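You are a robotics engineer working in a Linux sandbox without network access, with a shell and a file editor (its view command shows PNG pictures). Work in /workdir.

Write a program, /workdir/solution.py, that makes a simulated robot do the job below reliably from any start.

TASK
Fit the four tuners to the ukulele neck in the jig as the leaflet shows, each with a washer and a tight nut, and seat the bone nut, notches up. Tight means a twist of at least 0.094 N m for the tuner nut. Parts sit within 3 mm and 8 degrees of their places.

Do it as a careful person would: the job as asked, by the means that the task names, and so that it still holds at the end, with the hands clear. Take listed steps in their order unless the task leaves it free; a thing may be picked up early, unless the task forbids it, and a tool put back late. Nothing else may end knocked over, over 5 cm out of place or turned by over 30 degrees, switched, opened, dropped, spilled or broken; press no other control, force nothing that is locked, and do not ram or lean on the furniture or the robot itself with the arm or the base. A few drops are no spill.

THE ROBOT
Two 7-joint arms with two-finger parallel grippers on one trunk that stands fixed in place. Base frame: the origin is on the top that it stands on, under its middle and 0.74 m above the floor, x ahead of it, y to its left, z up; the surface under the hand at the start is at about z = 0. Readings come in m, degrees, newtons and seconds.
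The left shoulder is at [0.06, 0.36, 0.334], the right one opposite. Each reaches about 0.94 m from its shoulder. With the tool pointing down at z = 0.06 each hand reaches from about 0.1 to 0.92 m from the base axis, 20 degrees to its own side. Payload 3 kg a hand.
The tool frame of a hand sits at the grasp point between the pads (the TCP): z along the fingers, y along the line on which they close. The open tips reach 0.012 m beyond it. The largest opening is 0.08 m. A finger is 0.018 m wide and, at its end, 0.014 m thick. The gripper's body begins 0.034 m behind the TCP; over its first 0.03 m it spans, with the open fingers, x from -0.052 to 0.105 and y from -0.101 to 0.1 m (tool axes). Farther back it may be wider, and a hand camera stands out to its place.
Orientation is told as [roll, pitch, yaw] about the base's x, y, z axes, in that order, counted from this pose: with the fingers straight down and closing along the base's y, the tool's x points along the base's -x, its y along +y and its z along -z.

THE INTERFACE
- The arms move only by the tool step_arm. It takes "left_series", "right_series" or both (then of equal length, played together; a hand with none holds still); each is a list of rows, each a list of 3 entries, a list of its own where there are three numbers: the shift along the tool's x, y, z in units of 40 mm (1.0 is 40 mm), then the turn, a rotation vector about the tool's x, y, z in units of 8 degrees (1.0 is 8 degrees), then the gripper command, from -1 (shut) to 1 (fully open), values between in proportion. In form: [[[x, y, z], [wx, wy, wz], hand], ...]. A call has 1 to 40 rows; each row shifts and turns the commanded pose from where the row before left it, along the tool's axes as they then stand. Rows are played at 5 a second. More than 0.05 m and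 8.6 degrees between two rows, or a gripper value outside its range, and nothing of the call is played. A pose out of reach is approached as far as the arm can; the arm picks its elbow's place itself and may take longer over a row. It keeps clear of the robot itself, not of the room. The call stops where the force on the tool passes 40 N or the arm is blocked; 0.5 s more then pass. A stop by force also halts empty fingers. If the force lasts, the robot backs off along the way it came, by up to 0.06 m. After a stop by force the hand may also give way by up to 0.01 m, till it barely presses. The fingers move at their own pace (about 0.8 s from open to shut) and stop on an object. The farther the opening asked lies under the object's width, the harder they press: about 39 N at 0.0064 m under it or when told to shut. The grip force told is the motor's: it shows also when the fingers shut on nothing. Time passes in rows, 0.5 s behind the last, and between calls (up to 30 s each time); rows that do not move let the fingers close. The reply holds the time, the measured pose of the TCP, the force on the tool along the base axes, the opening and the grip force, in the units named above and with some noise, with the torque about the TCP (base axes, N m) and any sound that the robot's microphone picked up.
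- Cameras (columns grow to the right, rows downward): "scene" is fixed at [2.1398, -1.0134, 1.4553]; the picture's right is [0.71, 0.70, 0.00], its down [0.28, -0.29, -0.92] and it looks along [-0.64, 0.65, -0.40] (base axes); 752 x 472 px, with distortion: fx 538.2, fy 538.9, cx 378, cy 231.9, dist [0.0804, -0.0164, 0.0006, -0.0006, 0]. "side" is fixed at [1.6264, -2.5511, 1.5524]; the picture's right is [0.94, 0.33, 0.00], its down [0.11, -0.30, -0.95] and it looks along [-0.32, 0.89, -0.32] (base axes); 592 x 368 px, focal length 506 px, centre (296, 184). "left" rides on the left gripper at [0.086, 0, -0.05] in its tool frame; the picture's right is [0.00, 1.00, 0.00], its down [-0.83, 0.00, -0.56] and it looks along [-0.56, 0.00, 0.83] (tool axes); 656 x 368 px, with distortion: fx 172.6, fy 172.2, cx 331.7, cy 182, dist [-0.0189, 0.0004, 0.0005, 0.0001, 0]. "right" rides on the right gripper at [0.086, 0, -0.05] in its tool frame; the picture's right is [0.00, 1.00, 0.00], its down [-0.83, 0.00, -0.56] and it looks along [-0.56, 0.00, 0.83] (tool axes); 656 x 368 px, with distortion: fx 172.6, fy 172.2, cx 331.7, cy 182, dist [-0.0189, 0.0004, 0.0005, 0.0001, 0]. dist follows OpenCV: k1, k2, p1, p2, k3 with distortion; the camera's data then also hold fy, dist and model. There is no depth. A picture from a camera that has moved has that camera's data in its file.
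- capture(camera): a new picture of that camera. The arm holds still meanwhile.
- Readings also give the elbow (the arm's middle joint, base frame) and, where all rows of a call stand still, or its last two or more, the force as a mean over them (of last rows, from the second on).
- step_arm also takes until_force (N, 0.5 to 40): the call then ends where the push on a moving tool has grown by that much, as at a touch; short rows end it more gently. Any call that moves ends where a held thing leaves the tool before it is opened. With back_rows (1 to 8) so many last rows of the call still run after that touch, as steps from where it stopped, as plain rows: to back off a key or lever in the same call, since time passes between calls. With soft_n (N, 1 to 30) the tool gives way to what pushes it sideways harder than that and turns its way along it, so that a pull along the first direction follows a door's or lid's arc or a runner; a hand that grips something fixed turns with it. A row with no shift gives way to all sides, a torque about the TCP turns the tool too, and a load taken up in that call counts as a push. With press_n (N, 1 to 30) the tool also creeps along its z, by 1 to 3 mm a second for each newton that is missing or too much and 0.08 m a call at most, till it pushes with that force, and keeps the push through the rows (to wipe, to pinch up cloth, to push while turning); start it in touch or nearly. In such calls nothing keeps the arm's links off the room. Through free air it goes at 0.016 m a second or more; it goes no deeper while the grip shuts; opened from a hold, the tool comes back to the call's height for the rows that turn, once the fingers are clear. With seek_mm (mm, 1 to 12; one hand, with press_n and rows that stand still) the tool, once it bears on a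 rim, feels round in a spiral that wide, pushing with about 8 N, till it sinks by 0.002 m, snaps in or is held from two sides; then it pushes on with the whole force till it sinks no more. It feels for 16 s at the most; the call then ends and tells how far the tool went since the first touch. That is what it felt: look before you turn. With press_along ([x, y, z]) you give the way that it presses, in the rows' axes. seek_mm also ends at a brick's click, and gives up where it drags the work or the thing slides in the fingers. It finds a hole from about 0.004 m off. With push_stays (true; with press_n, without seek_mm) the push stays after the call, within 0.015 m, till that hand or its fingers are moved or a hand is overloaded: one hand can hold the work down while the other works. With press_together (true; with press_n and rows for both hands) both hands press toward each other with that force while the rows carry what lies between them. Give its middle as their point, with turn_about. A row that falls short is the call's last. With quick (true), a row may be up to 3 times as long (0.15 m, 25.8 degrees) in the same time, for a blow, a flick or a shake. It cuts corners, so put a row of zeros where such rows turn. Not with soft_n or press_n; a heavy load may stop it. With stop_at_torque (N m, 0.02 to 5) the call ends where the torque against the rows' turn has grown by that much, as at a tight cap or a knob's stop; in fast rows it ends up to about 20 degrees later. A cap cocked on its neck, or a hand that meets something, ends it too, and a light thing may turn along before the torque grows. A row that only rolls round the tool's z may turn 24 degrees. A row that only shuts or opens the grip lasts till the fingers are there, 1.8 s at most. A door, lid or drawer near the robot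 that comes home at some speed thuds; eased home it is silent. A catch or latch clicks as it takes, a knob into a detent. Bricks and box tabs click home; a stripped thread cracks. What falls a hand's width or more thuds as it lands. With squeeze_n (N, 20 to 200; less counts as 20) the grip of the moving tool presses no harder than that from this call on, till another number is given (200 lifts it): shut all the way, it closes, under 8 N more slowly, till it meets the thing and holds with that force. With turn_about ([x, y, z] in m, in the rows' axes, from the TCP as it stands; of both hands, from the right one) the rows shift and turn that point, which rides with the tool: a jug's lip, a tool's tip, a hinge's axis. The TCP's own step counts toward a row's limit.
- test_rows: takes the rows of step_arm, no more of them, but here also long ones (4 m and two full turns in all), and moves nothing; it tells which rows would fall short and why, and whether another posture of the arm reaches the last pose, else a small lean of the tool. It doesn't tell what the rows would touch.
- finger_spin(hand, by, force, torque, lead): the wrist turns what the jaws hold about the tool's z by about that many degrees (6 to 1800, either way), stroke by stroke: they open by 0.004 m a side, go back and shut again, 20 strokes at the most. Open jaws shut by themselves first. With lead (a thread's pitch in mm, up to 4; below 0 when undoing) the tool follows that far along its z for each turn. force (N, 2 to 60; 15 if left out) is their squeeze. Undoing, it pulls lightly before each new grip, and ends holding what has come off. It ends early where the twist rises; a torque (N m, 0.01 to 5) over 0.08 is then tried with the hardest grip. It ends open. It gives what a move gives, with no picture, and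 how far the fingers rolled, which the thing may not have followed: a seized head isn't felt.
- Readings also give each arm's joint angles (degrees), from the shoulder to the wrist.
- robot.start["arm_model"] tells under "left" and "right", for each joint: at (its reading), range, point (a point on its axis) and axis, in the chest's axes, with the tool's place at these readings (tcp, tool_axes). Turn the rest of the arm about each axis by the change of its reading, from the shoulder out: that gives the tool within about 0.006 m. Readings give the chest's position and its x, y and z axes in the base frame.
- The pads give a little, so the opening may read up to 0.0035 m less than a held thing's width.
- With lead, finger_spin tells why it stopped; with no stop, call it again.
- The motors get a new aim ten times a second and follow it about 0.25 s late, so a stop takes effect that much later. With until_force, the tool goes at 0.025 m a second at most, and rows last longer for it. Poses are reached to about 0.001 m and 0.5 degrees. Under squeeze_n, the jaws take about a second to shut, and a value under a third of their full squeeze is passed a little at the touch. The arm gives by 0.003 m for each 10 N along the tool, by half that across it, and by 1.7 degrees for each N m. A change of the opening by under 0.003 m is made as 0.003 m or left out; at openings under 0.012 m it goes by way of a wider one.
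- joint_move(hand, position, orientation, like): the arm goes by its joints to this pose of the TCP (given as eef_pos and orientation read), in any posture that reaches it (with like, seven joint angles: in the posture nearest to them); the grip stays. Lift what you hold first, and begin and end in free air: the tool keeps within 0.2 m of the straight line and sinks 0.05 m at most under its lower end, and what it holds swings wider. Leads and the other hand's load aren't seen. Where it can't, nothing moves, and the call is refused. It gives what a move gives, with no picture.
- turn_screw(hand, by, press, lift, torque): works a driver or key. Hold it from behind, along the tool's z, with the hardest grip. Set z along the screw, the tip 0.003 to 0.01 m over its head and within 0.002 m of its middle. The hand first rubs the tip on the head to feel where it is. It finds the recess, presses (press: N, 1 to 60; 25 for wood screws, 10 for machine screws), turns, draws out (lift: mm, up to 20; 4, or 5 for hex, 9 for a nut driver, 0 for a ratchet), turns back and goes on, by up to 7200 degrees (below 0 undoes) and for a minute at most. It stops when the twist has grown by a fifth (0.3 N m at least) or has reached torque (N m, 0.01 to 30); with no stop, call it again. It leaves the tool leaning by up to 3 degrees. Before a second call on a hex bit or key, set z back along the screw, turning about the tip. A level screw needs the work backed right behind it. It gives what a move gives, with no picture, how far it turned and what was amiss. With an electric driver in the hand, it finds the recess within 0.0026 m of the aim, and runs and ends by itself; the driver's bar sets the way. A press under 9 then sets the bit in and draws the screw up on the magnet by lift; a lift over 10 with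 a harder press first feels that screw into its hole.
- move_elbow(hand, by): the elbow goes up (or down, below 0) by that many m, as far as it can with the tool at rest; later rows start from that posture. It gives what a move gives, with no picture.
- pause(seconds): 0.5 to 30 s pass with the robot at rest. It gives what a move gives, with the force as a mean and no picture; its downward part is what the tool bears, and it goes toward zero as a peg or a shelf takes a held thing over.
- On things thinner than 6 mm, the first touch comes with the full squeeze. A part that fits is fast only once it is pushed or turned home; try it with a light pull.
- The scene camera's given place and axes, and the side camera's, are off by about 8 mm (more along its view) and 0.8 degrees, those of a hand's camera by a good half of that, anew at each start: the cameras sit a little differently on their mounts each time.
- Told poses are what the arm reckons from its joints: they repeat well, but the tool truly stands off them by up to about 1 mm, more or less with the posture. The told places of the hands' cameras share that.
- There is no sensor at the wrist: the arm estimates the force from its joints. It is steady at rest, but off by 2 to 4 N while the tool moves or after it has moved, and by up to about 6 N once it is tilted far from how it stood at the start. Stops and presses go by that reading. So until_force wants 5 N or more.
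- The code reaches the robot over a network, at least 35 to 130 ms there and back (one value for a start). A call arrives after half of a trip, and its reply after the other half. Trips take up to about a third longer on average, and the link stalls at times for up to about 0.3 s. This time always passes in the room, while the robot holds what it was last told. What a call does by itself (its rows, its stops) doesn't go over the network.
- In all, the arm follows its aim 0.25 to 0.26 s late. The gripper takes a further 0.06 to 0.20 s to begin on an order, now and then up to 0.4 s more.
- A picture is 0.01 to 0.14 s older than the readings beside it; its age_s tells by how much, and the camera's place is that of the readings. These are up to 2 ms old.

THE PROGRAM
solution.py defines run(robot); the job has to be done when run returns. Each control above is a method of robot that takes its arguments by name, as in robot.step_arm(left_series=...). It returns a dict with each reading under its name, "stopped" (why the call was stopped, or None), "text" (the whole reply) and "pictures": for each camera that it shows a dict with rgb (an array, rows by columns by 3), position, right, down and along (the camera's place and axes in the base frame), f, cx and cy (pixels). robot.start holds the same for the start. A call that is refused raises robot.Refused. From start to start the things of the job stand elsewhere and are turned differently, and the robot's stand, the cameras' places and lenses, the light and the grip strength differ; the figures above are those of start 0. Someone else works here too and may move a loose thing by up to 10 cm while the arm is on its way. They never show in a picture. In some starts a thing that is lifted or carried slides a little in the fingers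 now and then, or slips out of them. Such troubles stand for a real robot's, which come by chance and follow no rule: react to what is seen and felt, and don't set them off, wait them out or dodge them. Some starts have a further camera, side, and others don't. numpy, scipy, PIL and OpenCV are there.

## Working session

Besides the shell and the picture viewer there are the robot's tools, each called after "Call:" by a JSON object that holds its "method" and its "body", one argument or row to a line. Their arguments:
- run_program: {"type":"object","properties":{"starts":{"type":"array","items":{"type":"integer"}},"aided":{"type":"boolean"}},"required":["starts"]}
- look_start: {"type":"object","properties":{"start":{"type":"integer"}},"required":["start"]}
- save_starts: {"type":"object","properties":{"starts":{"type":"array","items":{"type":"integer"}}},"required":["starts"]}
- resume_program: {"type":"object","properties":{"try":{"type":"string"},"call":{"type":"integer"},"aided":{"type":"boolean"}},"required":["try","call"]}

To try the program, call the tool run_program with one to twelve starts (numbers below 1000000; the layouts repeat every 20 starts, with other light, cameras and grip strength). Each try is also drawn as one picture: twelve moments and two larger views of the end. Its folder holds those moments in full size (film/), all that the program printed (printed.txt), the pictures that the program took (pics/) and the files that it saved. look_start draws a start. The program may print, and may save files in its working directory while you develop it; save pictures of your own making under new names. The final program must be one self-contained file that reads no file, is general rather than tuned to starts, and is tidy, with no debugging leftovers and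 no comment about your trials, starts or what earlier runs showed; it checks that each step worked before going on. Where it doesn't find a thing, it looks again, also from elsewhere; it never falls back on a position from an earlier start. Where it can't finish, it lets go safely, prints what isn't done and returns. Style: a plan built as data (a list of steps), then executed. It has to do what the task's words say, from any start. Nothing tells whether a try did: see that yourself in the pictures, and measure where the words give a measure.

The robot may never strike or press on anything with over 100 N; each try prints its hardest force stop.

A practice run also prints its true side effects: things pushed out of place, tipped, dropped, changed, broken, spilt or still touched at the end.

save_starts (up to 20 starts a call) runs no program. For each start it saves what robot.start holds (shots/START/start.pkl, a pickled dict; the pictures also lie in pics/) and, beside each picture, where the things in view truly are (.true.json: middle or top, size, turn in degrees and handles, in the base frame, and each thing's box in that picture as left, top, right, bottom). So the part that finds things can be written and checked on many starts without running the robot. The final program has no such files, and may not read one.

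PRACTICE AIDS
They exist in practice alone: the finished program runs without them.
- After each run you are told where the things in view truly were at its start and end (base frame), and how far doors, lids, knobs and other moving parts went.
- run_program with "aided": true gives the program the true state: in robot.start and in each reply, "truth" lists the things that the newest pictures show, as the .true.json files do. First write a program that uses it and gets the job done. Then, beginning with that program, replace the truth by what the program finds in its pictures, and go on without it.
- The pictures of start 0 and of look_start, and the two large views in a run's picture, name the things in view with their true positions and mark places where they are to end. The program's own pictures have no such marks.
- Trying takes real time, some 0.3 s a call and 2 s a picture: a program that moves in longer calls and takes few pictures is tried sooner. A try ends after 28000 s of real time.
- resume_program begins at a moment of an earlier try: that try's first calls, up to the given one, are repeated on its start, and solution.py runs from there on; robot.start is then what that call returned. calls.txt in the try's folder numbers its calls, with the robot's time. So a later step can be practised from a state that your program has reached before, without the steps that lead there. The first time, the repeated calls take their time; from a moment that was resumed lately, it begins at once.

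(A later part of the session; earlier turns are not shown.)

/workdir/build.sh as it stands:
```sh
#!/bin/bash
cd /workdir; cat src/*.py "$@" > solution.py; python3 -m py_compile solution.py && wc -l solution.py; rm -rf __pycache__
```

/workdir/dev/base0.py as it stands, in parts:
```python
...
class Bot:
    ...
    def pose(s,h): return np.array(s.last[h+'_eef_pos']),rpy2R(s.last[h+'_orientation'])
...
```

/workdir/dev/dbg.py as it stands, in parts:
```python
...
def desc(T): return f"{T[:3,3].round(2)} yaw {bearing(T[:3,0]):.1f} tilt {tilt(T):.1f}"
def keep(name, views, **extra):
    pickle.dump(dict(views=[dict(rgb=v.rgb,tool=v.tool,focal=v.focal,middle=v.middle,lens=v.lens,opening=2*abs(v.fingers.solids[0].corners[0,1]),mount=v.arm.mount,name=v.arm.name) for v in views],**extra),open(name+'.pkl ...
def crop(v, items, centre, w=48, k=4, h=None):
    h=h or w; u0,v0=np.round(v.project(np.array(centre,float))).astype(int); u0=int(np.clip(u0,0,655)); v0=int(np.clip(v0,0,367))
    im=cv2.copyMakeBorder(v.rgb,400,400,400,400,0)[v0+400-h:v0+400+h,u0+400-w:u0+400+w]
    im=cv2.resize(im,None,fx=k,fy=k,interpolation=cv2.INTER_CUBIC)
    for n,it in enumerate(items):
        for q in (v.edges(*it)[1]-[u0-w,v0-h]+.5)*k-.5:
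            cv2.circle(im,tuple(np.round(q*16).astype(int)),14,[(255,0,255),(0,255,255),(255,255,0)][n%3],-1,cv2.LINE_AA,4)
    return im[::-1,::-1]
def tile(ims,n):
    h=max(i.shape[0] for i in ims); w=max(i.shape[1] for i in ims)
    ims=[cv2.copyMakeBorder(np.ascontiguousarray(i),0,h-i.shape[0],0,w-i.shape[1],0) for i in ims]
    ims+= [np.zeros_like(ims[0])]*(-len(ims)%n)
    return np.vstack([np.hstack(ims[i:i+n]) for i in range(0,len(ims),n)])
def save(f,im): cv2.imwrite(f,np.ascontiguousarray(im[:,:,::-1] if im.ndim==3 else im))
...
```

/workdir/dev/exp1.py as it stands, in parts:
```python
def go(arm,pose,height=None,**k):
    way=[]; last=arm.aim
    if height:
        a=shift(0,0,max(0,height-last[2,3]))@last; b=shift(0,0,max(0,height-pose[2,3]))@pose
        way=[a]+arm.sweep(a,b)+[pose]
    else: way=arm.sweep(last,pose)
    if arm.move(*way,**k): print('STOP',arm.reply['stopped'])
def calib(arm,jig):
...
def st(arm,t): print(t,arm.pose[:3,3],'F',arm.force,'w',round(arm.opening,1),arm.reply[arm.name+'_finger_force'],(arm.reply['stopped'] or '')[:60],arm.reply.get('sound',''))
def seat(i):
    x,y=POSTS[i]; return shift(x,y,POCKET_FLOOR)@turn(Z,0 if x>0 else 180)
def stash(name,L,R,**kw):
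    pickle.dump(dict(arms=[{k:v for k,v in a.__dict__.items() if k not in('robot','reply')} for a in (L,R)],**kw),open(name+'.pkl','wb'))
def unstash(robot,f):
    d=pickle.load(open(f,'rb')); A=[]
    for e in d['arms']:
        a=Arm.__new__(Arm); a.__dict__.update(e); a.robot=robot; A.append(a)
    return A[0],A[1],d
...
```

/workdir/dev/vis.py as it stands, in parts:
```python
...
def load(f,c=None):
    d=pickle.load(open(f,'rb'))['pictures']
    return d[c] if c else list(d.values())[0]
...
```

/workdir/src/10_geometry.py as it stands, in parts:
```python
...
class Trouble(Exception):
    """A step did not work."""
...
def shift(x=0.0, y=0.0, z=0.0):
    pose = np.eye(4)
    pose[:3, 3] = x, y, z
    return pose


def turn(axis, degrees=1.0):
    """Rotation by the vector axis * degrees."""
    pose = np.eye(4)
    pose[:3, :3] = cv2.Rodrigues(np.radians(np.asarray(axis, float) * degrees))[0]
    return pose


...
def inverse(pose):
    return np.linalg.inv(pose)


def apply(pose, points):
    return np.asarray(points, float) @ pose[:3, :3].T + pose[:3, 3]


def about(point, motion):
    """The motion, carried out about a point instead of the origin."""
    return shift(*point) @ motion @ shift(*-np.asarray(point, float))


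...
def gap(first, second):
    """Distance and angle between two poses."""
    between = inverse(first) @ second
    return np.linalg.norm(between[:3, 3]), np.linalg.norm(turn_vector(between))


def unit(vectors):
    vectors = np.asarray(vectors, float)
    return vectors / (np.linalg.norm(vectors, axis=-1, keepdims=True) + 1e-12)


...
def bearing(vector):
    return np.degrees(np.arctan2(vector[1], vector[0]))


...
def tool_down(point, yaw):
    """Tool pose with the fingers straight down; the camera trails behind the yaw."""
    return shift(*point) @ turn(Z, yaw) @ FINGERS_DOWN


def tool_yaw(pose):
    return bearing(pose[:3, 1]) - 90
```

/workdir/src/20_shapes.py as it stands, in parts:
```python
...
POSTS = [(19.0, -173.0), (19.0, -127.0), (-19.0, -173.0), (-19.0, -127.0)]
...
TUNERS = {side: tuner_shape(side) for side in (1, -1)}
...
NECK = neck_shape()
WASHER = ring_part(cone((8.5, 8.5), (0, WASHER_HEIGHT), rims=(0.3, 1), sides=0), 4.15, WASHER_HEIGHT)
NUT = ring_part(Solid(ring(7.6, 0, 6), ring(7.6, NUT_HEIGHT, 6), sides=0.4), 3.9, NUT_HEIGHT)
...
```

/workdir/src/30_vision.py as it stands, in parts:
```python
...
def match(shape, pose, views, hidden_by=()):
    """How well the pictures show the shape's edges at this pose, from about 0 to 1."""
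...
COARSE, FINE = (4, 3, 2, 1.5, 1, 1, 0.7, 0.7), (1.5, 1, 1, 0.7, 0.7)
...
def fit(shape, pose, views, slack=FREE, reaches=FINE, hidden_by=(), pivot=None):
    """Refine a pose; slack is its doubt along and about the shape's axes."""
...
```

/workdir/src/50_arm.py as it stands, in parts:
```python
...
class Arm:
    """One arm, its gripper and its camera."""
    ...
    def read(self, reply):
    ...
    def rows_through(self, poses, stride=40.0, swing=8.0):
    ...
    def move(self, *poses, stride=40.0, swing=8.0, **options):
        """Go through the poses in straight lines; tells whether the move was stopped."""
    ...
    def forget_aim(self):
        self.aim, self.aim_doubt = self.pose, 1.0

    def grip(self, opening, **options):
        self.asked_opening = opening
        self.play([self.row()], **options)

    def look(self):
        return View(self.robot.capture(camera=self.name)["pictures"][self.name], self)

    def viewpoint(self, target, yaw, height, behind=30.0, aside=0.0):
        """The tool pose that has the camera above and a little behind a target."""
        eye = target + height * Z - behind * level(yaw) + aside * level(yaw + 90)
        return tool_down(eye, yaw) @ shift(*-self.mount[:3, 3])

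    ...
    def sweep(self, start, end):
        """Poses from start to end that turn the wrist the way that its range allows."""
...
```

View /workdir/runs/018_start6/dbg.png

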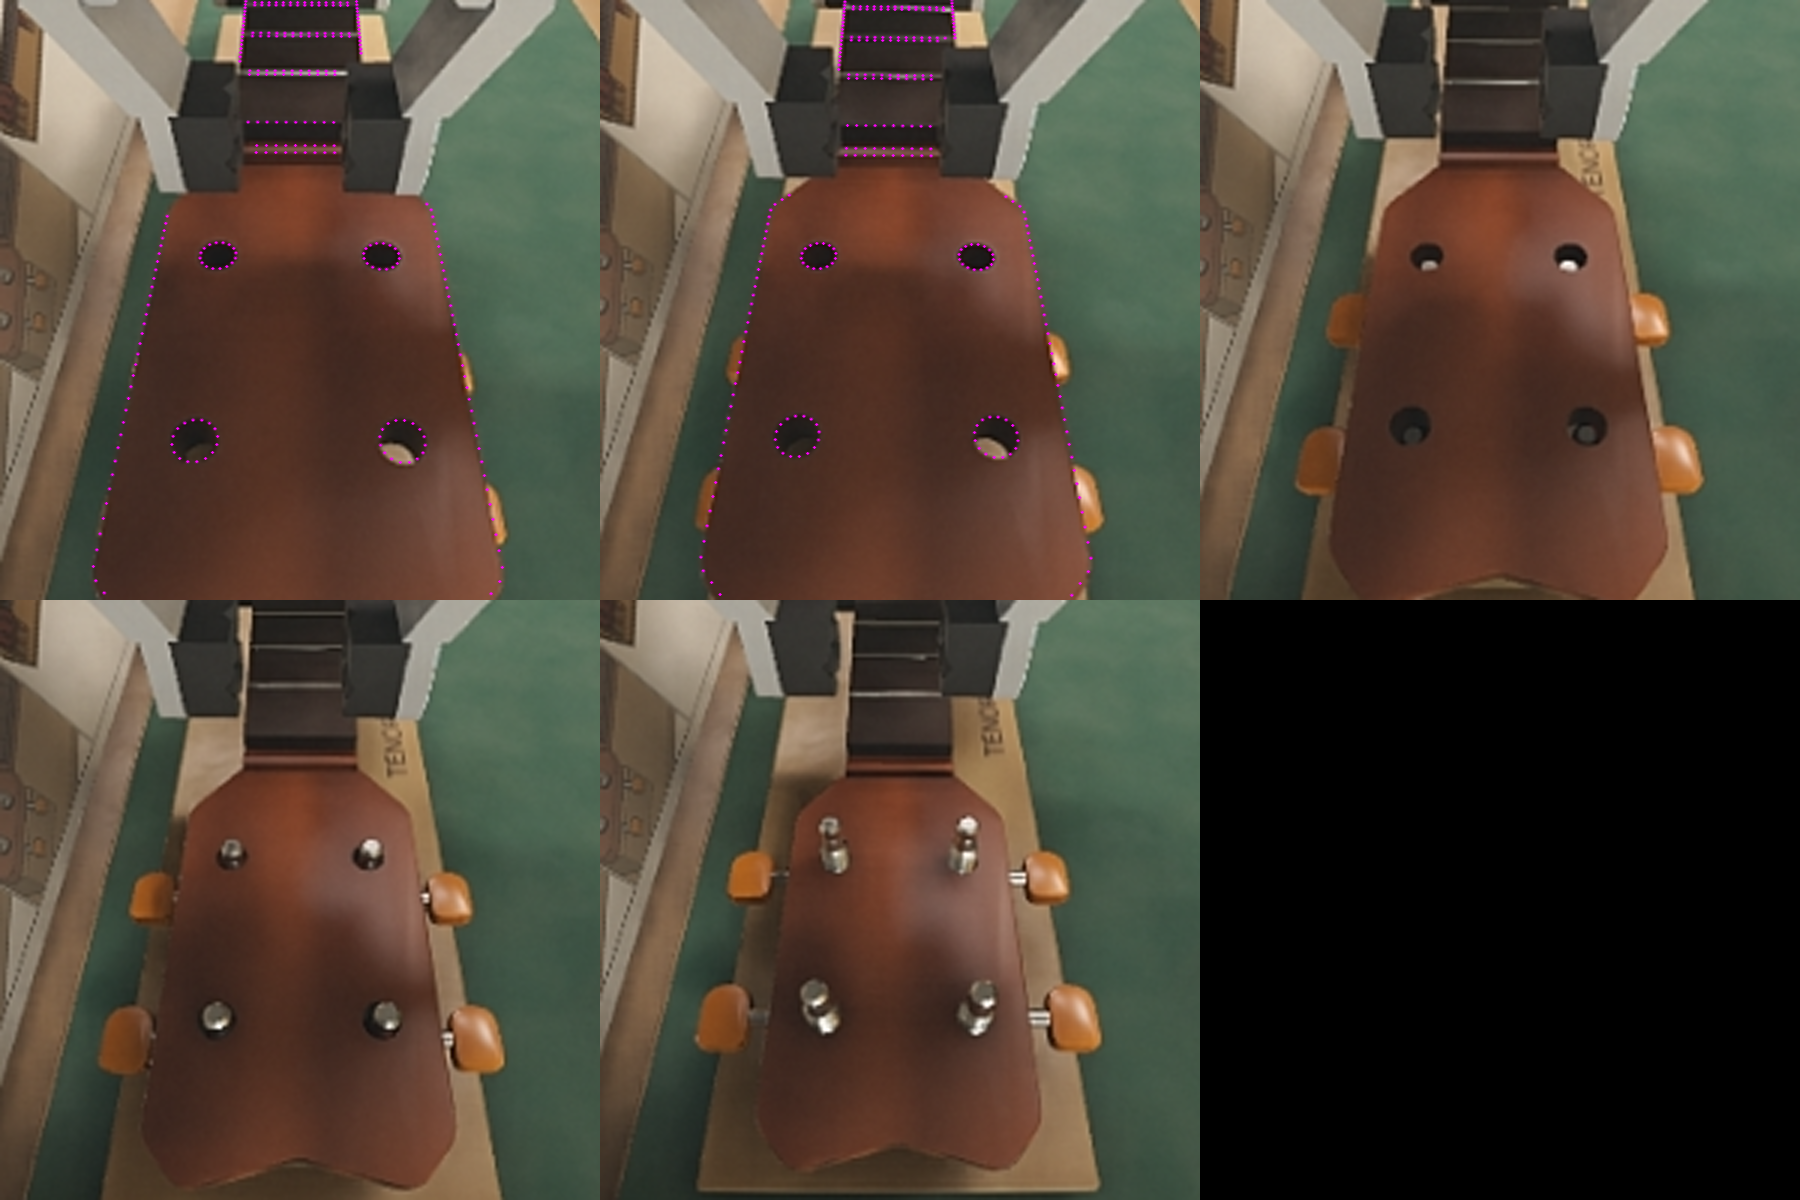

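```bash
cd /workdir && tail -2 runs/018_start6/calls.txt; cat > dev/exp7r.py <<'EOF'
def cen(t): return np.array(t['centre'])*1000
def run(robot):
    L,R,d=unstash(robot,'/workdir/runs/018_start6/s6.pkl'); jig=d['jig']; ims=[]; L.read(robot.start); L.forget_aim(); truth=d['truth']
    neck=L.pose@d['held']
    L.grip(60); L.move(shift(0,0,90)@L.aim,stride=15); go(R,tool_down((450,-560,300),0),200); V=[]
    for yaw in (0,-90,-180):
        go(L,L.viewpoint(apply(jig,(0,-150,72)),yaw,110,35),150); V.append(L.look())
    neck=fit(NECK,neck,V,(1,1,1,.5,1,.5),pivot=(0,-150,72)); print('neck',desc(neck),match(NECK,neck,V)); posts=[]
    for i in range(4):
        S=TUNERS[int(np.sign(POSTS[i][0]))]
        T=fit(S,neck@seat(i),V,(1,1,1,1,1,2),hidden_by=[(NECK,neck)],pivot=(0,0,36)); posts.append(apply(T,(0,0,36))); print('post',apply(inverse(neck),posts[-1]),round(match(S,T,V,[(NECK,neck)]),2))
    keep('posts',V,neck=neck)
    for i,t in enumerate([t for t in truth if 'washer' in t['name']]):
        W=shift(*cen(t)[:2],18); yaw=(0,-30,-45,-60)[i]
        go(L,L.viewpoint(W[:3,3],yaw,90,45),150); v=L.look(); W=fit(WASHER,W,[v],(2,2,0,0,0,0),COARSE); print('washer',W[:3,3],round(match(WASHER,W,[v]),2))
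        if i==0: ims.append(crop(v,[(WASHER,W)],W[:3,3],40,5))
        G=tool_down(W[:3,3]+(0,0,.8+9),yaw); L.asked_opening=26
        go(L,shift(0,0,25)@G); L.move(G,stride=8,until_force=8); L.grip(0,squeeze_n=(200,200,20,20)[i]); st(L,'grip'); held=inverse(L.pose)@W; held[1,3]=0
        L.move(shift(0,0,25)@L.aim,stride=8)
        goal=tool_down((*posts[i][:2],72+9.8),yaw)@shift(-held[0,3],0,0)
        go(L,shift(0,0,26)@goal,150); v=L.look(); Wh=fit(WASHER,L.pose@held,[v],(1,.3,.3,0,2,0)); print('  held',held[:3,3],(inverse(L.pose)@Wh)[:3,3],round(match(WASHER,Wh,[v]),2),'err',(L.pose-goal)[:3,3])
        ims.append(crop(v,[],Wh[:3,3],40,5))
        L.move(shift(0,0,3.2)@goal,stride=2,until_force=8); st(L,'  down'); print('  err',(L.pose-goal)[:3,3]); ims.append(crop(L.look(),[],(L.pose@held)[:3,3],40,5))
        L.grip(24); L.move(shift(0,0,35)@L.aim,stride=10); ims.append(crop(L.look(),[],posts[i]-(0,0,8),40,5))
    stash('s7',L,R,jig=jig,neck=neck,posts=posts,truth=truth)
    save('dbg.png',tile(ims[1:]+ims[:1],3))
EOF
./build.sh dev/dbg.py dev/exp1.py dev/exp7r.py
```

```text
115 217.0 s step_arm
116 217.1 s capture
658 solution.py
```

Call:
{"method": "resume_program", "body": {
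  "try": "018_start6",
  "call": 116
}}

```text
start 6: the program ran to its end; ended at 361 s after 66 calls; force stops 0; side effects: uk jig was pushed out of place; uk neck is still touched; picture: runs/019_start6/film.png
truly, at the start (base frame, m): ukulele tuner middle [0.558, -0.226, 0.032], turned 129.0 degrees; ukulele tuner middle [0.47, -0.203, 0.032], turned -107.0 degrees; ukulele tuner middle [0.477, -0.344, 0.022], turned -162.0 degrees; ukulele tuner middle [0.329, -0.285, 0.032], turned 58.0 degrees; ukulele neck middle [0.54, 0.062, 0.038], turned 90.0 degrees; brass tuner washer middle [0.375, 0.318, 0.019], turned 90.0 degrees; brass tuner washer middle [0.375, 0.364, 0.019], turned 90.0 degrees; brass tuner washer middle [0.329, 0.318, 0.019], turned 90.0 degrees; brass tuner washer middle [0.329, 0.364, 0.019], turned 90.0 degrees; white bone nut middle [0.492, 0.386, 0.015], turned 23.0 degrees; tuner nut middle [0.554, 0.318, 0.013], turned 57.0 degrees; tuner nut middle [0.602, 0.45, 0.003], turned -179.0 degrees; tuner nut middle [0.337, 0.455, 0.003], turned 89.0 degrees; tuner nut middle [0.369, 0.455, 0.003], turned -3.0 degrees; ukulele board middle [0.445, 0.06, 0.024], turned 90.0 degrees; maple neck jig middle [0.375, 0.06, 0.033], turned 90.0 degrees
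truly, at the end (base frame, m): ukulele tuner middle [0.426, -0.434, 0.062], turned 90.0 degrees; ukulele tuner middle [0.426, -0.388, 0.064], turned 90.0 degrees; ukulele tuner middle [0.362, -0.434, 0.062], turned 90.0 degrees; ukulele tuner middle [0.362, -0.388, 0.064], turned 90.0 degrees; ukulele neck middle [0.393, -0.259, 0.065], turned 90.0 degrees; brass tuner washer middle [0.413, -0.39, 0.071], turned 97.0 degrees; brass tuner washer middle [0.353, -0.057, 0.037], turned 91.0 degrees; ukulele board middle [0.445, 0.06, 0.024], turned 90.0 degrees; ukulele leaflet middle [0.17, 0.06, 0.133], turned 90.0 degrees; maple neck jig middle [0.394, -0.26, 0.035], turned 90.0 degrees
truly, parts that move: brown carton right bottom flap turns from 90 (shut) to 0 (open) degrees: 1 at the start, 1 to 1 on the way, 1 at the end; brown carton left bottom flap turns from 90 (shut) to 0 (open) degrees: -1.1 at the start, -1.1 to -1.1 on the way, -1.1 at the end
neck [374.37  60.83   0.88] yaw 0.2 tilt 0.3 0.5622742600790408
post [  18.69 -173.08   83.66] 0.52
post [  18.38 -127.37   83.51] 0.58
post [ -19.31 -173.21   83.31] 0.57
post [ -19.34 -126.89   82.74] 0.57
washer [374.22 318.08  18.  ] 0.74
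grip [374.6 318.1  44.9] F [-2.6  0.4 -0.7] w 0.0 30.3  
  held [ 0.43  0.   26.9 ] [-0.08  0.04 26.85] -0.11 err [ 0.26 -0.37 24.3 ]
  down [ 395.3 -113.   103.3] F [-1.5  2.8  0.7] w 0.0 30.7 stopped in row 5 (left hand): the force on the tool changed  
  err [ 0.96 -0.57 21.5 ]
washer [374.54 364.25  18.  ] 0.75
grip [374.6 363.9  27.7] F [-1.8  1.1  1.2] w 15.0 39.1  
  held [0.19 0.   9.7 ] [-0.81  0.02  9.22] 0.66 err [ 0.16  0.42 26.2 ]
  down [394.3 -66.7  85.2] F [-2.   0.2 -0.3] w 14.8 38.8  
  err [0.66 0.12 3.4 ]
washer [328.46 318.44  18.  ] 0.74
grip [328.8 317.8  33.8] F [ 0.8  1.6 -0.8] w 0.0 0.0  
  held [ 0.77  0.   15.8 ] [ 0.63  0.14 15.78] 0.0 err [-27.46 431.02 -26.3 ]
  down [332.4 267.   58. ] F [-1.6  2.2  0.2] w 0.0 0.3 stopped in row 28 (left hand): the force on the tool changed 
  err [-24.06 380.22 -23.8 ]
washer [329.01 364.73  18.  ] 0.8
grip [328.4 364.6  28.5] F [-2.   1.8  0.3] w 15.4 19.0  
  held [-0.17  0.   10.5 ] [-0.28 -0.08 10.31] 0.57 err [-26.46 431.19 -27.5 ]
  down [353.2 -56.2  72.6] F [-0.5  7.5 -1. ] w 15.4 18.5  
  err [-2.46  9.99 -9.2 ]
```

```bash
cd /workdir && sed -n 117,182p runs/019_start6/calls.txt | sed 's/ s step_arm//; s/ s capture/c/' | tr '\n' ';'
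```

```text
117 218.1;118 221.4;119 225.8;120 229.6;121 229.7c;122 233.5;123 233.5c;124 237.3;125 237.4c;126 244.3;127 244.4c;128 245.6;129 246.9;130 247.9;131 249.7;132 254.1;133 254.2c;134 255.7;135 255.8c;136 256.8;137 258.6;138 258.6c;139 262.9;140 262.9c;141 264.2;142 266.2;143 267.4;144 269.1;145 273.5;146 273.6c;147 277.1;148 277.1c;149 278.6;150 280.4;151 280.5c;152 284.3;153 284.4c;154 286.0;155 287.8;156 289.4;157 290.7;158 291.5;159 291.6c;160 297.8;161 297.9c;162 298.9;163 299.7;164 299.8c;165 300.6;166 300.6c;167 302.8;168 304.8;169 306.2;170 308.0;171 308.8;172 308.9c;173 317.5;174 326.1;175 334.7;176 343.3;177 351.9;178 356.2;179 356.3c;180 358.7;181 360.5;182 360.6c;
```

View /workdir/runs/019_start6/dbg.png

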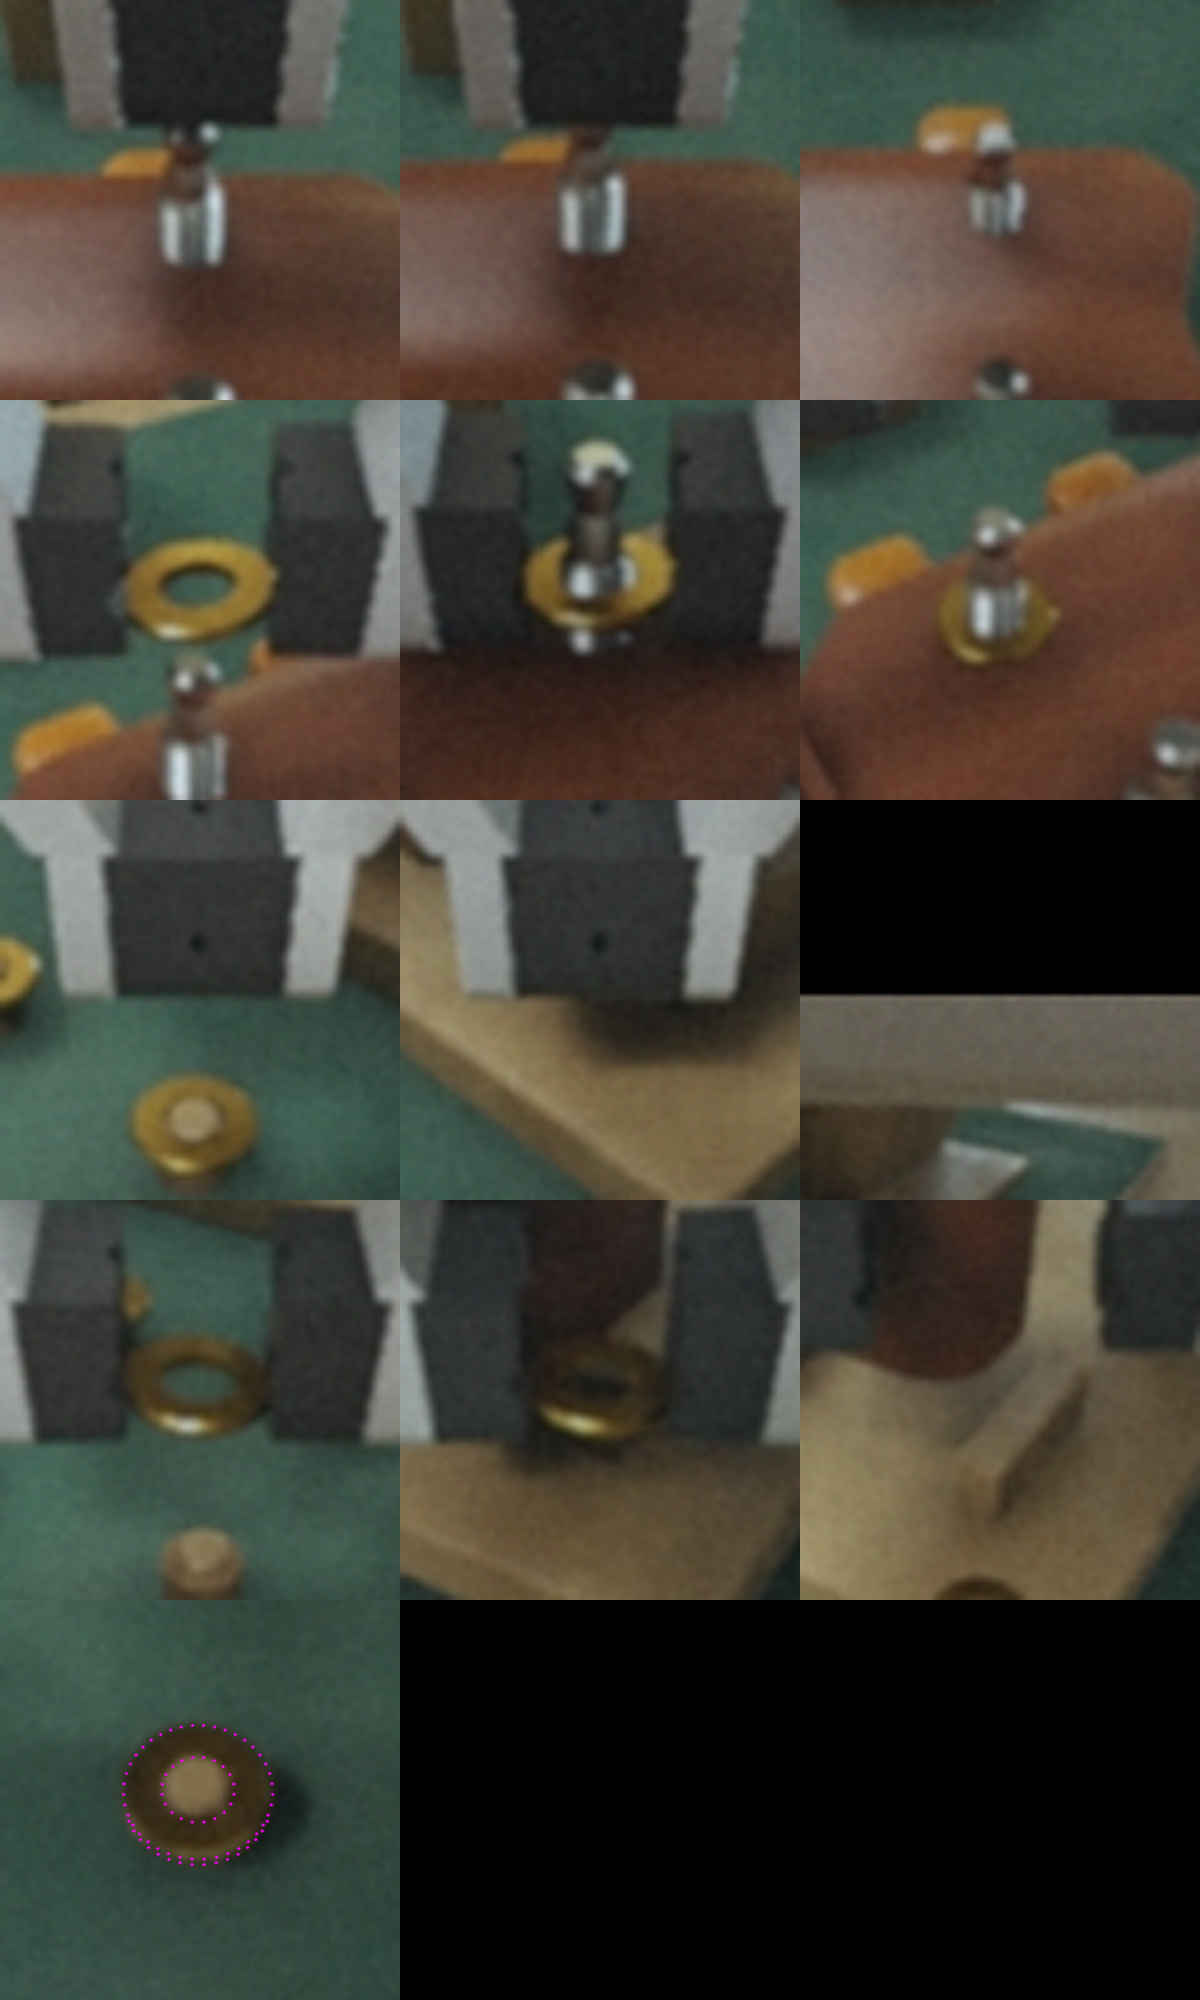

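```bash
cd /workdir && grep -c STOP runs/019_start6/printed.txt; cat > dev/exp8r.py <<'EOF'
def run(robot):
    L,R,d=unstash(robot,'/workdir/runs/019_start6/s7.pkl'); L.read(robot.start); L.forget_aim(); L.asked_opening=0
    st(L,'start'); goal=tool_down((356,-113,108),-45)
    a=shift(0,0,150-L.aim[2,3])@L.aim; b=shift(0,0,42)@goal
    rows=L.rows_through([a]+L.sweep(a,b)+[goal]); print(len(rows),rows[:2])
    r=robot.step_arm(left_series=rows); print(repr(r['stopped']),r['time_s'],r['left_eef_pos'],r['text'][-500:])
EOF
./build.sh dev/dbg.py dev/exp1.py dev/exp8r.py
```

```text
0
638 solution.py
```

Call:
{"method": "resume_program", "body": {
  "try": "019_start6",
  "call": 170
}}

```text
start 6: the program ran to its end; ended at 309 s after 1 calls; force stops 0; side effects: uk washer3 is still touched; picture: runs/020_start6/film.png
truly, at the start (base frame, m): ukulele tuner middle [0.558, -0.226, 0.032], turned 129.0 degrees; ukulele tuner middle [0.47, -0.203, 0.032], turned -107.0 degrees; ukulele tuner middle [0.477, -0.344, 0.022], turned -162.0 degrees; ukulele tuner middle [0.329, -0.285, 0.032], turned 58.0 degrees; ukulele neck middle [0.54, 0.062, 0.038], turned 90.0 degrees; brass tuner washer middle [0.375, 0.318, 0.019], turned 90.0 degrees; brass tuner washer middle [0.375, 0.364, 0.019], turned 90.0 degrees; brass tuner washer middle [0.329, 0.318, 0.019], turned 90.0 degrees; brass tuner washer middle [0.329, 0.364, 0.019], turned 90.0 degrees; white bone nut middle [0.492, 0.386, 0.015], turned 23.0 degrees; tuner nut middle [0.554, 0.318, 0.013], turned 57.0 degrees; tuner nut middle [0.602, 0.45, 0.003], turned -179.0 degrees; tuner nut middle [0.337, 0.455, 0.003], turned 89.0 degrees; tuner nut middle [0.369, 0.455, 0.003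], turned -3.0 degrees; ukulele board middle [0.445, 0.06, 0.024], turned 90.0 degrees; maple neck jig middle [0.375, 0.06, 0.033], turned 90.0 degrees
truly, at the end (base frame, m): ukulele tuner middle [0.407, -0.111, 0.069], turned 91.0 degrees; ukulele tuner middle [0.407, -0.065, 0.069], turned 91.0 degrees; ukulele tuner middle [0.343, -0.111, 0.069], turned 90.0 degrees; ukulele tuner middle [0.342, -0.065, 0.069], turned 91.0 degrees; ukulele neck middle [0.375, 0.062, 0.05], turned 90.0 degrees; brass tuner washer middle [0.394, -0.067, 0.073], turned 90.0 degrees; ukulele board middle [0.445, 0.06, 0.024], turned 90.0 degrees; ukulele leaflet middle [0.17, 0.06, 0.133], turned 90.0 degrees; maple neck jig middle [0.373, 0.061, 0.033], turned 91.0 degrees
truly, parts that move: brown carton right bottom flap turns from 90 (shut) to 0 (open) degrees: 1 at the start, 1 to 1 on the way, 1 at the end; brown carton left bottom flap turns from 90 (shut) to 0 (open) degrees: -1.1 at the start, -1.1 to -1.1 on the way, -1.1 at the end
start [329.1 365.1  53.3] F [-2.6  0.9 -2.5] w 15.4 19.1  
17 [[[-0.0014064437748537272, 0.0014064416327158823, -0.805830878627118], [-2.246897927530914e-18, -1.4703940112451026e-18, 1.4627384009296692e-16], -1.0], [[-0.0014064437748537272, 0.0014064416327173035, -0.805830878627118], [-2.246897927530914e-18, -1.4703940112451026e-18, 1.4627384009296692e-16], -1.0]]
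None 308.8 [0.3293, 0.3651, 0.0541] short by 0.031 m and 0.0 degrees)
right_eef_pos: [0.451, -0.5603, 0.301]
right_orientation: [0.0, 0.0, 0.3]
right_contact_force: [-0.7, -1.0, -0.4]
right_ft_torque: [0.14, -0.05, 0.08]
right_width: 0.0197
right_finger_force: 0.1
right_joint angles: [-67.3, -21.1, 38.6, 141.0, 15.7, 56.8, -39.7]
right_elbow: [0.0871, -0.2902, 0.6518]
left joints allow a turn about the tool's z of: [0.0, -140.0]
chest position: [-0.0001, -0.0, 0.3339]
chest axes: [[1.0, 0.0, 0.0], [0.0, 1.0, 0.0], [0.0, 0.0, 1.0]]
```

```bash
cd /workdir && cat > dev/exp8r.py <<'EOF'
def run(robot):
    L,R,d=unstash(robot,'/workdir/runs/019_start6/s7.pkl'); L.read(robot.start); L.forget_aim(); L.asked_opening=0
    print(robot.start['left_joint angles'],robot.start['left_elbow']); print(robot.start['arm_model']['left']['range'])
    goal=tool_down((356,-113,108),-45)
    a=shift(0,0,150-L.aim[2,3])@L.aim; b=shift(0,0,42)@goal
    rows=L.rows_through([a]+L.sweep(a,b)+[goal])
    r=robot.test_rows(left_series=rows); print({k:v for k,v in r.items() if k!='text'},r['text'][:700])
    r=robot.step_arm(left_series=rows); print([l for l in r['text'].split('\n') if 'short' in l or 'left_joint' in l],[k for k in r if not k.startswith(('left_','right_'))])
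    r=robot.move_elbow(hand='left',by=0.1); print(r['left_joint angles'],r['left_elbow'],r['text'][:100])
    r=robot.move_elbow(hand='left',by=-0.1); print(r['left_joint angles'],r['left_elbow'],r['text'][:100])
EOF
./build.sh dev/dbg.py dev/exp1.py dev/exp8r.py; python3 - <<'EOF'
import pickle,numpy as np
np.set_printoptions(precision=4,suppress=True)
d=pickle.load(open('/workdir/shots/0/start.pkl','rb'))
for k,v in d['arm_model']['left'].items(): print(k,v)
print(d['arm_model']['right']['range'])
EOF
```

```text
642 solution.py
at [4.75, -8.36, 1.74, 126.69, 0.29, 61.69, 6.32]
range [[-164.0, 164.0], [-99.0, 99.0], [-164.0, 164.0], [6.0, 174.0], [-164.0, 164.0], [-33.0, 179.0], [-209.0, 119.0]]
point [[0.06, 0.36, 0.0], [0.06, 0.36, 0.0], [0.0142, 0.3638, 0.3127], [0.0953, 0.3545, 0.3247], [0.4701, 0.3125, 0.215], [0.4701, 0.3125, 0.215], [0.5575, 0.3028, 0.108]]
axis [[0.0, 0.0, -1.0], [0.0828, 0.9966, 0.0], [0.1449, -0.012, -0.9894], [0.1127, 0.9936, 0.0044], [-0.8748, 0.0972, 0.4747], [0.1104, 0.9939, 0.0], [0.0004, -0.0001, 1.0]]
slides [False, False, False, False, False, False, False]
tcp [0.5575, 0.3028, 0.008]
tool_axes [[-1.0, 0.0004, 0.0004], [0.0004, 1.0, 0.0001], [-0.0004, 0.0001, -1.0]]
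[[-164.0, 164.0], [-99.0, 99.0], [-164.0, 164.0], [6.0, 174.0], [-164.0, 164.0], [-33.0, 179.0], [-209.0, 119.0]]
```

Call:
{"method": "resume_program", "body": {
  "try": "019_start6",
  "call": 170
}}

```text
start 6: the program ran to its end; ended at 311 s after 4 calls; force stops 0; side effects: uk washer3 is still touched; picture: runs/021_start6/film.png
truly, at the start (base frame, m): ukulele tuner middle [0.558, -0.226, 0.032], turned 129.0 degrees; ukulele tuner middle [0.47, -0.203, 0.032], turned -107.0 degrees; ukulele tuner middle [0.477, -0.344, 0.022], turned -162.0 degrees; ukulele tuner middle [0.329, -0.285, 0.032], turned 58.0 degrees; ukulele neck middle [0.54, 0.062, 0.038], turned 90.0 degrees; brass tuner washer middle [0.375, 0.318, 0.019], turned 90.0 degrees; brass tuner washer middle [0.375, 0.364, 0.019], turned 90.0 degrees; brass tuner washer middle [0.329, 0.318, 0.019], turned 90.0 degrees; brass tuner washer middle [0.329, 0.364, 0.019], turned 90.0 degrees; white bone nut middle [0.492, 0.386, 0.015], turned 23.0 degrees; tuner nut middle [0.554, 0.318, 0.013], turned 57.0 degrees; tuner nut middle [0.602, 0.45, 0.003], turned -179.0 degrees; tuner nut middle [0.337, 0.455, 0.003], turned 89.0 degrees; tuner nut middle [0.369, 0.455, 0.003], turned -3.0 degrees; ukulele board middle [0.445, 0.06, 0.024], turned 90.0 degrees; maple neck jig middle [0.375, 0.06, 0.033], turned 90.0 degrees
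truly, at the end (base frame, m): ukulele tuner middle [0.407, -0.111, 0.069], turned 91.0 degrees; ukulele tuner middle [0.407, -0.065, 0.069], turned 91.0 degrees; ukulele tuner middle [0.343, -0.111, 0.069], turned 90.0 degrees; ukulele tuner middle [0.342, -0.065, 0.069], turned 91.0 degrees; ukulele neck middle [0.375, 0.062, 0.05], turned 90.0 degrees; brass tuner washer middle [0.375, 0.318, 0.019], turned 90.0 degrees; brass tuner washer middle [0.394, -0.067, 0.073], turned 90.0 degrees; brass tuner washer middle [0.329, 0.318, 0.019], turned 90.0 degrees; brass tuner washer middle [0.33, 0.364, 0.045], turned 90.0 degrees; white bone nut middle [0.492, 0.386, 0.015], turned 23.0 degrees; tuner nut middle [0.554, 0.318, 0.013], turned 57.0 degrees; tuner nut middle [0.602, 0.45, 0.003], turned -179.0 degrees; tuner nut middle [0.337, 0.455, 0.003], turned 89.0 degrees; tuner nut middle [0.369, 0.455, 0.003], turned -3.0 degrees; ukulele board middle [0.445, 0.06, 0.024], turned 90.0 degrees; ukulele leaflet middle [0.17, 0.06, 0.133], turned 90.0 degrees
[-35.0, 5.3, 19.1, 173.5, -49.4, 2.1, -26.4] [0.1631, 0.3992, 0.6411]
[[-164.0, 164.0], [-99.0, 99.0], [-164.0, 164.0], [6.0, 174.0], [-164.0, 164.0], [-33.0, 179.0], [-209.0, 119.0]]
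{'stopped': None, 'left hand would fall short': 'row 1, 2, 3 (row 1: joint 4 at its end (1 is at the shoulder); short by 0.031 m and 0.0 degrees; another posture of the arm reaches the last pose)', 'pictures': {}} left hand would fall short: row 1, 2, 3 (row 1: joint 4 at its end (1 is at the shoulder); short by 0.031 m and 0.0 degrees; another posture of the arm reaches the last pose)
['left_joint angles: [-36.0, 4.9, 20.6, 173.8, -47.3, 2.2, -28.0]', 'left hand out of reach, approached as far as the arm can: row 1 (row 1: joint 4 at its end (1 is at the shoulder); short by 0.031 m and 0.0 degrees)'] ['stopped', 'text', 'time_s', 'left hand out of reach, approached as far as the arm can', "left joints allow a turn about the tool's z of", 'chest position', 'chest axes', 'pictures']
[-36.0, 4.9, 20.6, 173.8, -47.4, 2.2, -28.0] [0.1611, 0.3981, 0.6419] time_s: 309.8
left_eef_pos: [0.3294, 0.365, 0.054]
left_orientation: [0.1, -0.1, -59.8]
left_contact
[-36.0, 4.9, 20.6, 173.8, -47.4, 2.2, -28.0] [0.1611, 0.3981, 0.6419] time_s: 310.6
left_eef_pos: [0.3294, 0.365, 0.054]
left_orientation: [0.1, -0.1, -59.8]
left_contact
```

```bash
cd /workdir
cat > dev/truth.py <<'EOF'
import json,glob,numpy as np
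def things(s):
    out={}
    for f in glob.glob(f'/workdir/shots/{s}/**/*.true.json',recursive=True):
        j=json.load(open(f))
        for t in (j if isinstance(j,list) else j.get('things',j.get('truth'))):
            out[(t['name'],tuple(np.round(t['centre'],3)))]=t
    return list(out.values())
EOF
cat > /tmp/a.py <<'EOF'
exec(open('/workdir/dev/truth.py').read())
print(things(0)[0])
for s in range(20):
    T=things(s); j=[t for t in T if 'jig' in t['name']][0]['centre']
    f=lambda n,sy:sorted((round(1000*np.hypot(t['centre'][0]-.06,t['centre'][1]-sy)),round(t['centre'][0]*1000),round(t['centre'][1]*1000)) for t in T if n(t['name']))
    tu=f(lambda n:n=='ukulele tuner',-.36); nu=f(lambda n:n.endswith('nut'),.36); wa=f(lambda n:'washer' in n,.36)
    print(s,j[:2],'tuner',tu[:2],'nut',nu[0],'washer',[w[0] for w in wa])
EOF
python3 /tmp/a.py
```

```text
{'name': 'ukulele tuner', 'centre': [0.54, -0.286, 0.032], 'size': [0.024, 0.046, 0.043], 'yaw': -97.0, 'tilt': 0, 'foot_top_z': [0.01, 0.053], 'box': [29, 113, 45, 120]}
0 [0.375, -0.04] tuner [(272, 327, -306), (318, 374, -408)] nut (344, 390, 262) washer [329, 346]
1 [0.425, 0.11] tuner [(342, 330, -150), (419, 474, -295)] nut (394, 447, 432) washer [319, 324, 365, 369]
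2 [0.425, 0.01] tuner [(252, 312, -352), (271, 315, -267)] nut (266, 324, 329) washer [322, 332, 368, 376]
3 [0.425, -0.04] tuner [(269, 327, -390), (393, 453, -375)] nut (427, 486, 326) washer [377, 392]
4 [0.375, -0.04] tuner [(230, 290, -362), (323, 382, -333)] nut (397, 455, 324) washer [329, 346]
5 [0.425, -0.09] tuner [(267, 325, -391), (356, 396, -479)] nut (293, 314, 214) washer [351, 372, 393, 412]
6 [0.375, 0.06] tuner [(279, 329, -285), (417, 477, -344)] nut (293, 337, 455) washer [269, 272, 315, 318]
7 [0.425, 0.01] tuner [(273, 332, -340), (316, 352, -239)] nut (264, 324, 376) washer [322, 332, 368, 376]
8 [0.375, -0.04] tuner [(187, 243, -321), (348, 402, -426)] nut (403, 447, 249) washer []
9 [0.425, -0.04] tuner [(328, 375, -450), (445, 497, -444)] nut (322, 382, 353) washer [333, 349, 377, 392]
10 [0.375, -0.04] tuner [(219, 277, -334), (306, 366, -347)] nut (338, 375, 237) washer [329, 346]
11 [0.375, 0.01] tuner [(290, 348, -395), (375, 414, -236)] nut (303, 362, 379) washer [273, 284, 318, 328]
12 [0.375, 0.06] tuner [(317, 334, -201), (317, 374, -317)] nut (303, 355, 430) washer [269, 272, 315, 318]
13 [0.425, -0.04] tuner [(392, 451, -336), (452, 507, -425)] nut (290, 322, 235) washer [333, 349, 377, 392]
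14 [0.425, 0.01] tuner [(322, 380, -328), (413, 454, -235)] nut (436, 496, 379) washer [322, 332, 368, 376]
15 [0.425, -0.04] tuner [(388, 438, -447), (470, 530, -361)] nut (357, 393, 230) washer [333, 349, 377, 392]
16 [0.425, 0.01] tuner [(288, 347, -377), (362, 400, -237)] nut (339, 394, 301) washer [322, 332, 368, 376]
17 [0.425, 0.11] tuner [(309, 360, -286), (323, 338, -195)] nut (269, 318, 437) washer [319, 324, 365, 369]
18 [0.375, -0.04] tuner [(252, 298, -442), (407, 461, -431)] nut (337, 393, 311) washer []
19 [0.425, 0.01] tuner [(327, 386, -341), (392, 450, -401)] nut (364, 424, 341) washer [322, 332, 368, 376]
```

```bash
cd /workdir && cat > dev/exp8r.py <<'EOF'
def run(robot):
    L,R=Arm(robot,'left'),Arm(robot,'right')
    go(R,tool_down((450,-360,150),45)); t=_time.time(); t0=R.reply['time_s']
    for name,lean in (('0',turn(Y,0)),('out15',turn(Y,15)),('out30',turn(Y,30)),('s30',turn(X,30)),('s-30',turn(X,-30)),('s45',turn(X,45)),('s-45',turn(X,-45)),('d35',turn(unit((1,1,0)),35))):
        out=[]
        for rho in (160,180,200,220,240,260):
            p=np.array((60+rho,-360,30.)); G=about(p,lean)@tool_down(p,45); up=shift(0,0,35)@G; far=shift(330-rho,0,60)@G
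            r=robot.test_rows(right_series=R.rows_through([far,up,G,up,far],1000,90)); s=r.get('right hand would fall short')
            out.append('ok' if not s else s.split('(')[0].replace('row ','').replace(' ','')+'/'+s.split(': ')[1][:8]+('*' if 'another posture' in s else ''))
        print(name,out)
    print(_time.time()-t, robot.pause(seconds=.5)['time_s']-t0, r['text'])
EOF
./build.sh dev/dbg.py dev/exp1.py dev/exp8r.py
```

```text
643 solution.py
```

Call:
{"method": "run_program", "body": {
  "starts": [6],
  "aided": true
}}

```text
start 6: the program ran to its end; ended at 8 s after 50 calls; force stops 0; side effects: none; picture: runs/022_start6/film.png
truly, at the start (base frame, m): ukulele tuner middle [0.558, -0.226, 0.032], turned 129.0 degrees; ukulele tuner middle [0.47, -0.203, 0.032], turned -107.0 degrees; ukulele tuner middle [0.477, -0.344, 0.022], turned -162.0 degrees; ukulele tuner middle [0.329, -0.285, 0.032], turned 58.0 degrees; ukulele neck middle [0.54, 0.062, 0.038], turned 90.0 degrees; brass tuner washer middle [0.375, 0.318, 0.019], turned 90.0 degrees; brass tuner washer middle [0.375, 0.364, 0.019], turned 90.0 degrees; brass tuner washer middle [0.329, 0.318, 0.019], turned 90.0 degrees; brass tuner washer middle [0.329, 0.364, 0.019], turned 90.0 degrees; white bone nut middle [0.492, 0.386, 0.015], turned 23.0 degrees; tuner nut middle [0.554, 0.318, 0.013], turned 57.0 degrees; tuner nut middle [0.602, 0.45, 0.003], turned -179.0 degrees; tuner nut middle [0.337, 0.455, 0.003], turned 89.0 degrees; tuner nut middle [0.369, 0.455, 0.003], turned -3.0 degrees; ukulele board middle [0.445, 0.06, 0.024], turned 90.0 degrees; maple neck jig middle [0.375, 0.06, 0.033], turned 90.0 degrees
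truly, at the end (base frame, m): ukulele tuner middle [0.558, -0.226, 0.032], turned 129.0 degrees; ukulele tuner middle [0.47, -0.203, 0.032], turned -107.0 degrees; ukulele tuner middle [0.477, -0.344, 0.022], turned -162.0 degrees; ukulele tuner middle [0.329, -0.285, 0.032], turned 58.0 degrees; ukulele neck middle [0.54, 0.062, 0.038], turned 90.0 degrees; brass tuner washer middle [0.375, 0.318, 0.019], turned 90.0 degrees; brass tuner washer middle [0.375, 0.364, 0.019], turned 90.0 degrees; brass tuner washer middle [0.329, 0.318, 0.019], turned 90.0 degrees; brass tuner washer middle [0.329, 0.364, 0.019], turned 90.0 degrees; white bone nut middle [0.492, 0.386, 0.015], turned 23.0 degrees; tuner nut middle [0.554, 0.318, 0.013], turned 57.0 degrees; tuner nut middle [0.337, 0.455, 0.003], turned 89.0 degrees; tuner nut middle [0.369, 0.455, 0.003], turned -3.0 degrees; maple neck jig middle [0.375, 0.06, 0.033], turned 90.0 degrees; ukulele board middle [0.445, 0.06, 0.024], turned 90.0 degrees
0 ['2,3,4,5/joint 4 *', '2,3,4,5/joint 4 *', '2,3,4,5/joint 4 *', '2,4/joint 4 *', 'ok', 'ok']
out15 ['2,3,4/joint 4 *', '2,3,4/the arm *', 'ok', 'ok', 'ok', 'ok']
out30 ['ok', 'ok', 'ok', 'ok', 'ok', 'ok']
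s30 ['2,3,4,5/joint 4 *', '2,3,4,5/joint 4 *', '2,4/joint 4 *', 'ok', 'ok', 'ok']
s-30 ['2,3,4,5/joint 4 *', '2,3,4,5/joint 4 *', '2,4/joint 4 *', '2,4/joint 4 *', 'ok', 'ok']
s45 ['2,3,4/joint 4 *', '2,3,4/joint 4 *', 'ok', 'ok', 'ok', 'ok']
s-45 ['2,3,4,5/joint 4 *', '2,3,4/joint 4 *', 'ok', 'ok', 'ok', 'ok']
d35 ['ok', 'ok', 'ok', 'ok', 'ok', 'ok']
10.711581468582153 4.9 every row is in reach
```

```bash
cd /workdir
python3 - <<'EOF'
p='/workdir/dev/exp1.py'; s=open(p).read()
s=s.replace("    if arm.move(*way,**k): print('STOP',arm.reply['stopped'])","    if arm.move(*way,**k) or gap(arm.pose,pose)[0]>3: raise Trouble(arm.reply['text'][:1200])")
s+='''def cen(t): return np.array(t['centre'])*1000
def extra(arm): return {k:v for k,v in arm.reply.items() if not k.startswith(('left_','right_','chest','text','pictures','truth','right j'))}
'''
open(p,'w').write(s)
EOF
cat > dev/exp9r.py <<'EOF'
def run(robot):
    L,R,d=unstash(robot,'/workdir/runs/019_start6/s7.pkl'); L.read(robot.start); L.forget_aim(); L.asked_opening=24; ims=[]
    post=d['posts'][1]; neck=d['neck']
    N=shift(554,318,10); V=[]
    for yaw in (-30,):
        go(L,L.viewpoint(N[:3,3],yaw,90,45),150); V.append(L.look())
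    s,N=max(((match(NUT,T,V),T) for T in [fit(NUT,N@turn(Z,a),V,(2,2,0,0,0,10),COARSE) for a in (0,20,40)]),key=lambda e:e[0]); print('nut',desc(N),s); ims.append(crop(V[0],[(NUT,N)],N[:3,3],40,5))
    yaw=bearing(N[:3,0])%60-60
    G=tool_down(N[:3,3]+(0,0,13.2),yaw); L.asked_opening=24
    go(L,shift(0,0,25)@G); L.move(G,stride=8,until_force=8); L.grip(0); st(L,'grip'); held=inverse(L.pose)@N; held[1,3]=0
    L.move(shift(0,0,25)@L.aim,stride=8)
    goal=shift(*post[:2],79.5)@turn(Z,bearing(N[:3,0])-60)@inverse(held)
    go(L,shift(0,0,18)@goal,150); v=L.look(); Nh=fit(NUT,L.pose@held,[v],(1,.3,.3,0,2,0)); print('  held',held[:3,3],(inverse(L.pose)@Nh)[:3,3],round(match(NUT,Nh,[v]),2),'err',(L.pose-goal)[:3,3],tool_yaw(goal))
    ims.append(crop(v,[],Nh[:3,3],40,5))
    L.move(shift(0,0,-3)@goal,stride=2,until_force=6); st(L,'  down'); print('  err',(L.pose-goal)[:3,3],extra(L)); ims.append(crop(L.look(),[],(L.pose@held)[:3,3],40,5))
    stash('s9',L,R,neck=neck,posts=d['posts'],truth=d['truth'])
    for k in range(4):
        L.read(robot.finger_spin(hand='left',by=720,force=15,torque=0.13,lead=1.0)); st(L,'spin'); print(extra(L),(L.pose-goal)[:3,3],round(tool_yaw(L.pose)))
        ims.append(crop(L.look(),[],post-(0,0,6),40,5))
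    save('dbg.png',tile(ims,4))
EOF
./build.sh dev/dbg.py dev/exp1.py dev/exp9r.py
```

```text
654 solution.py
```

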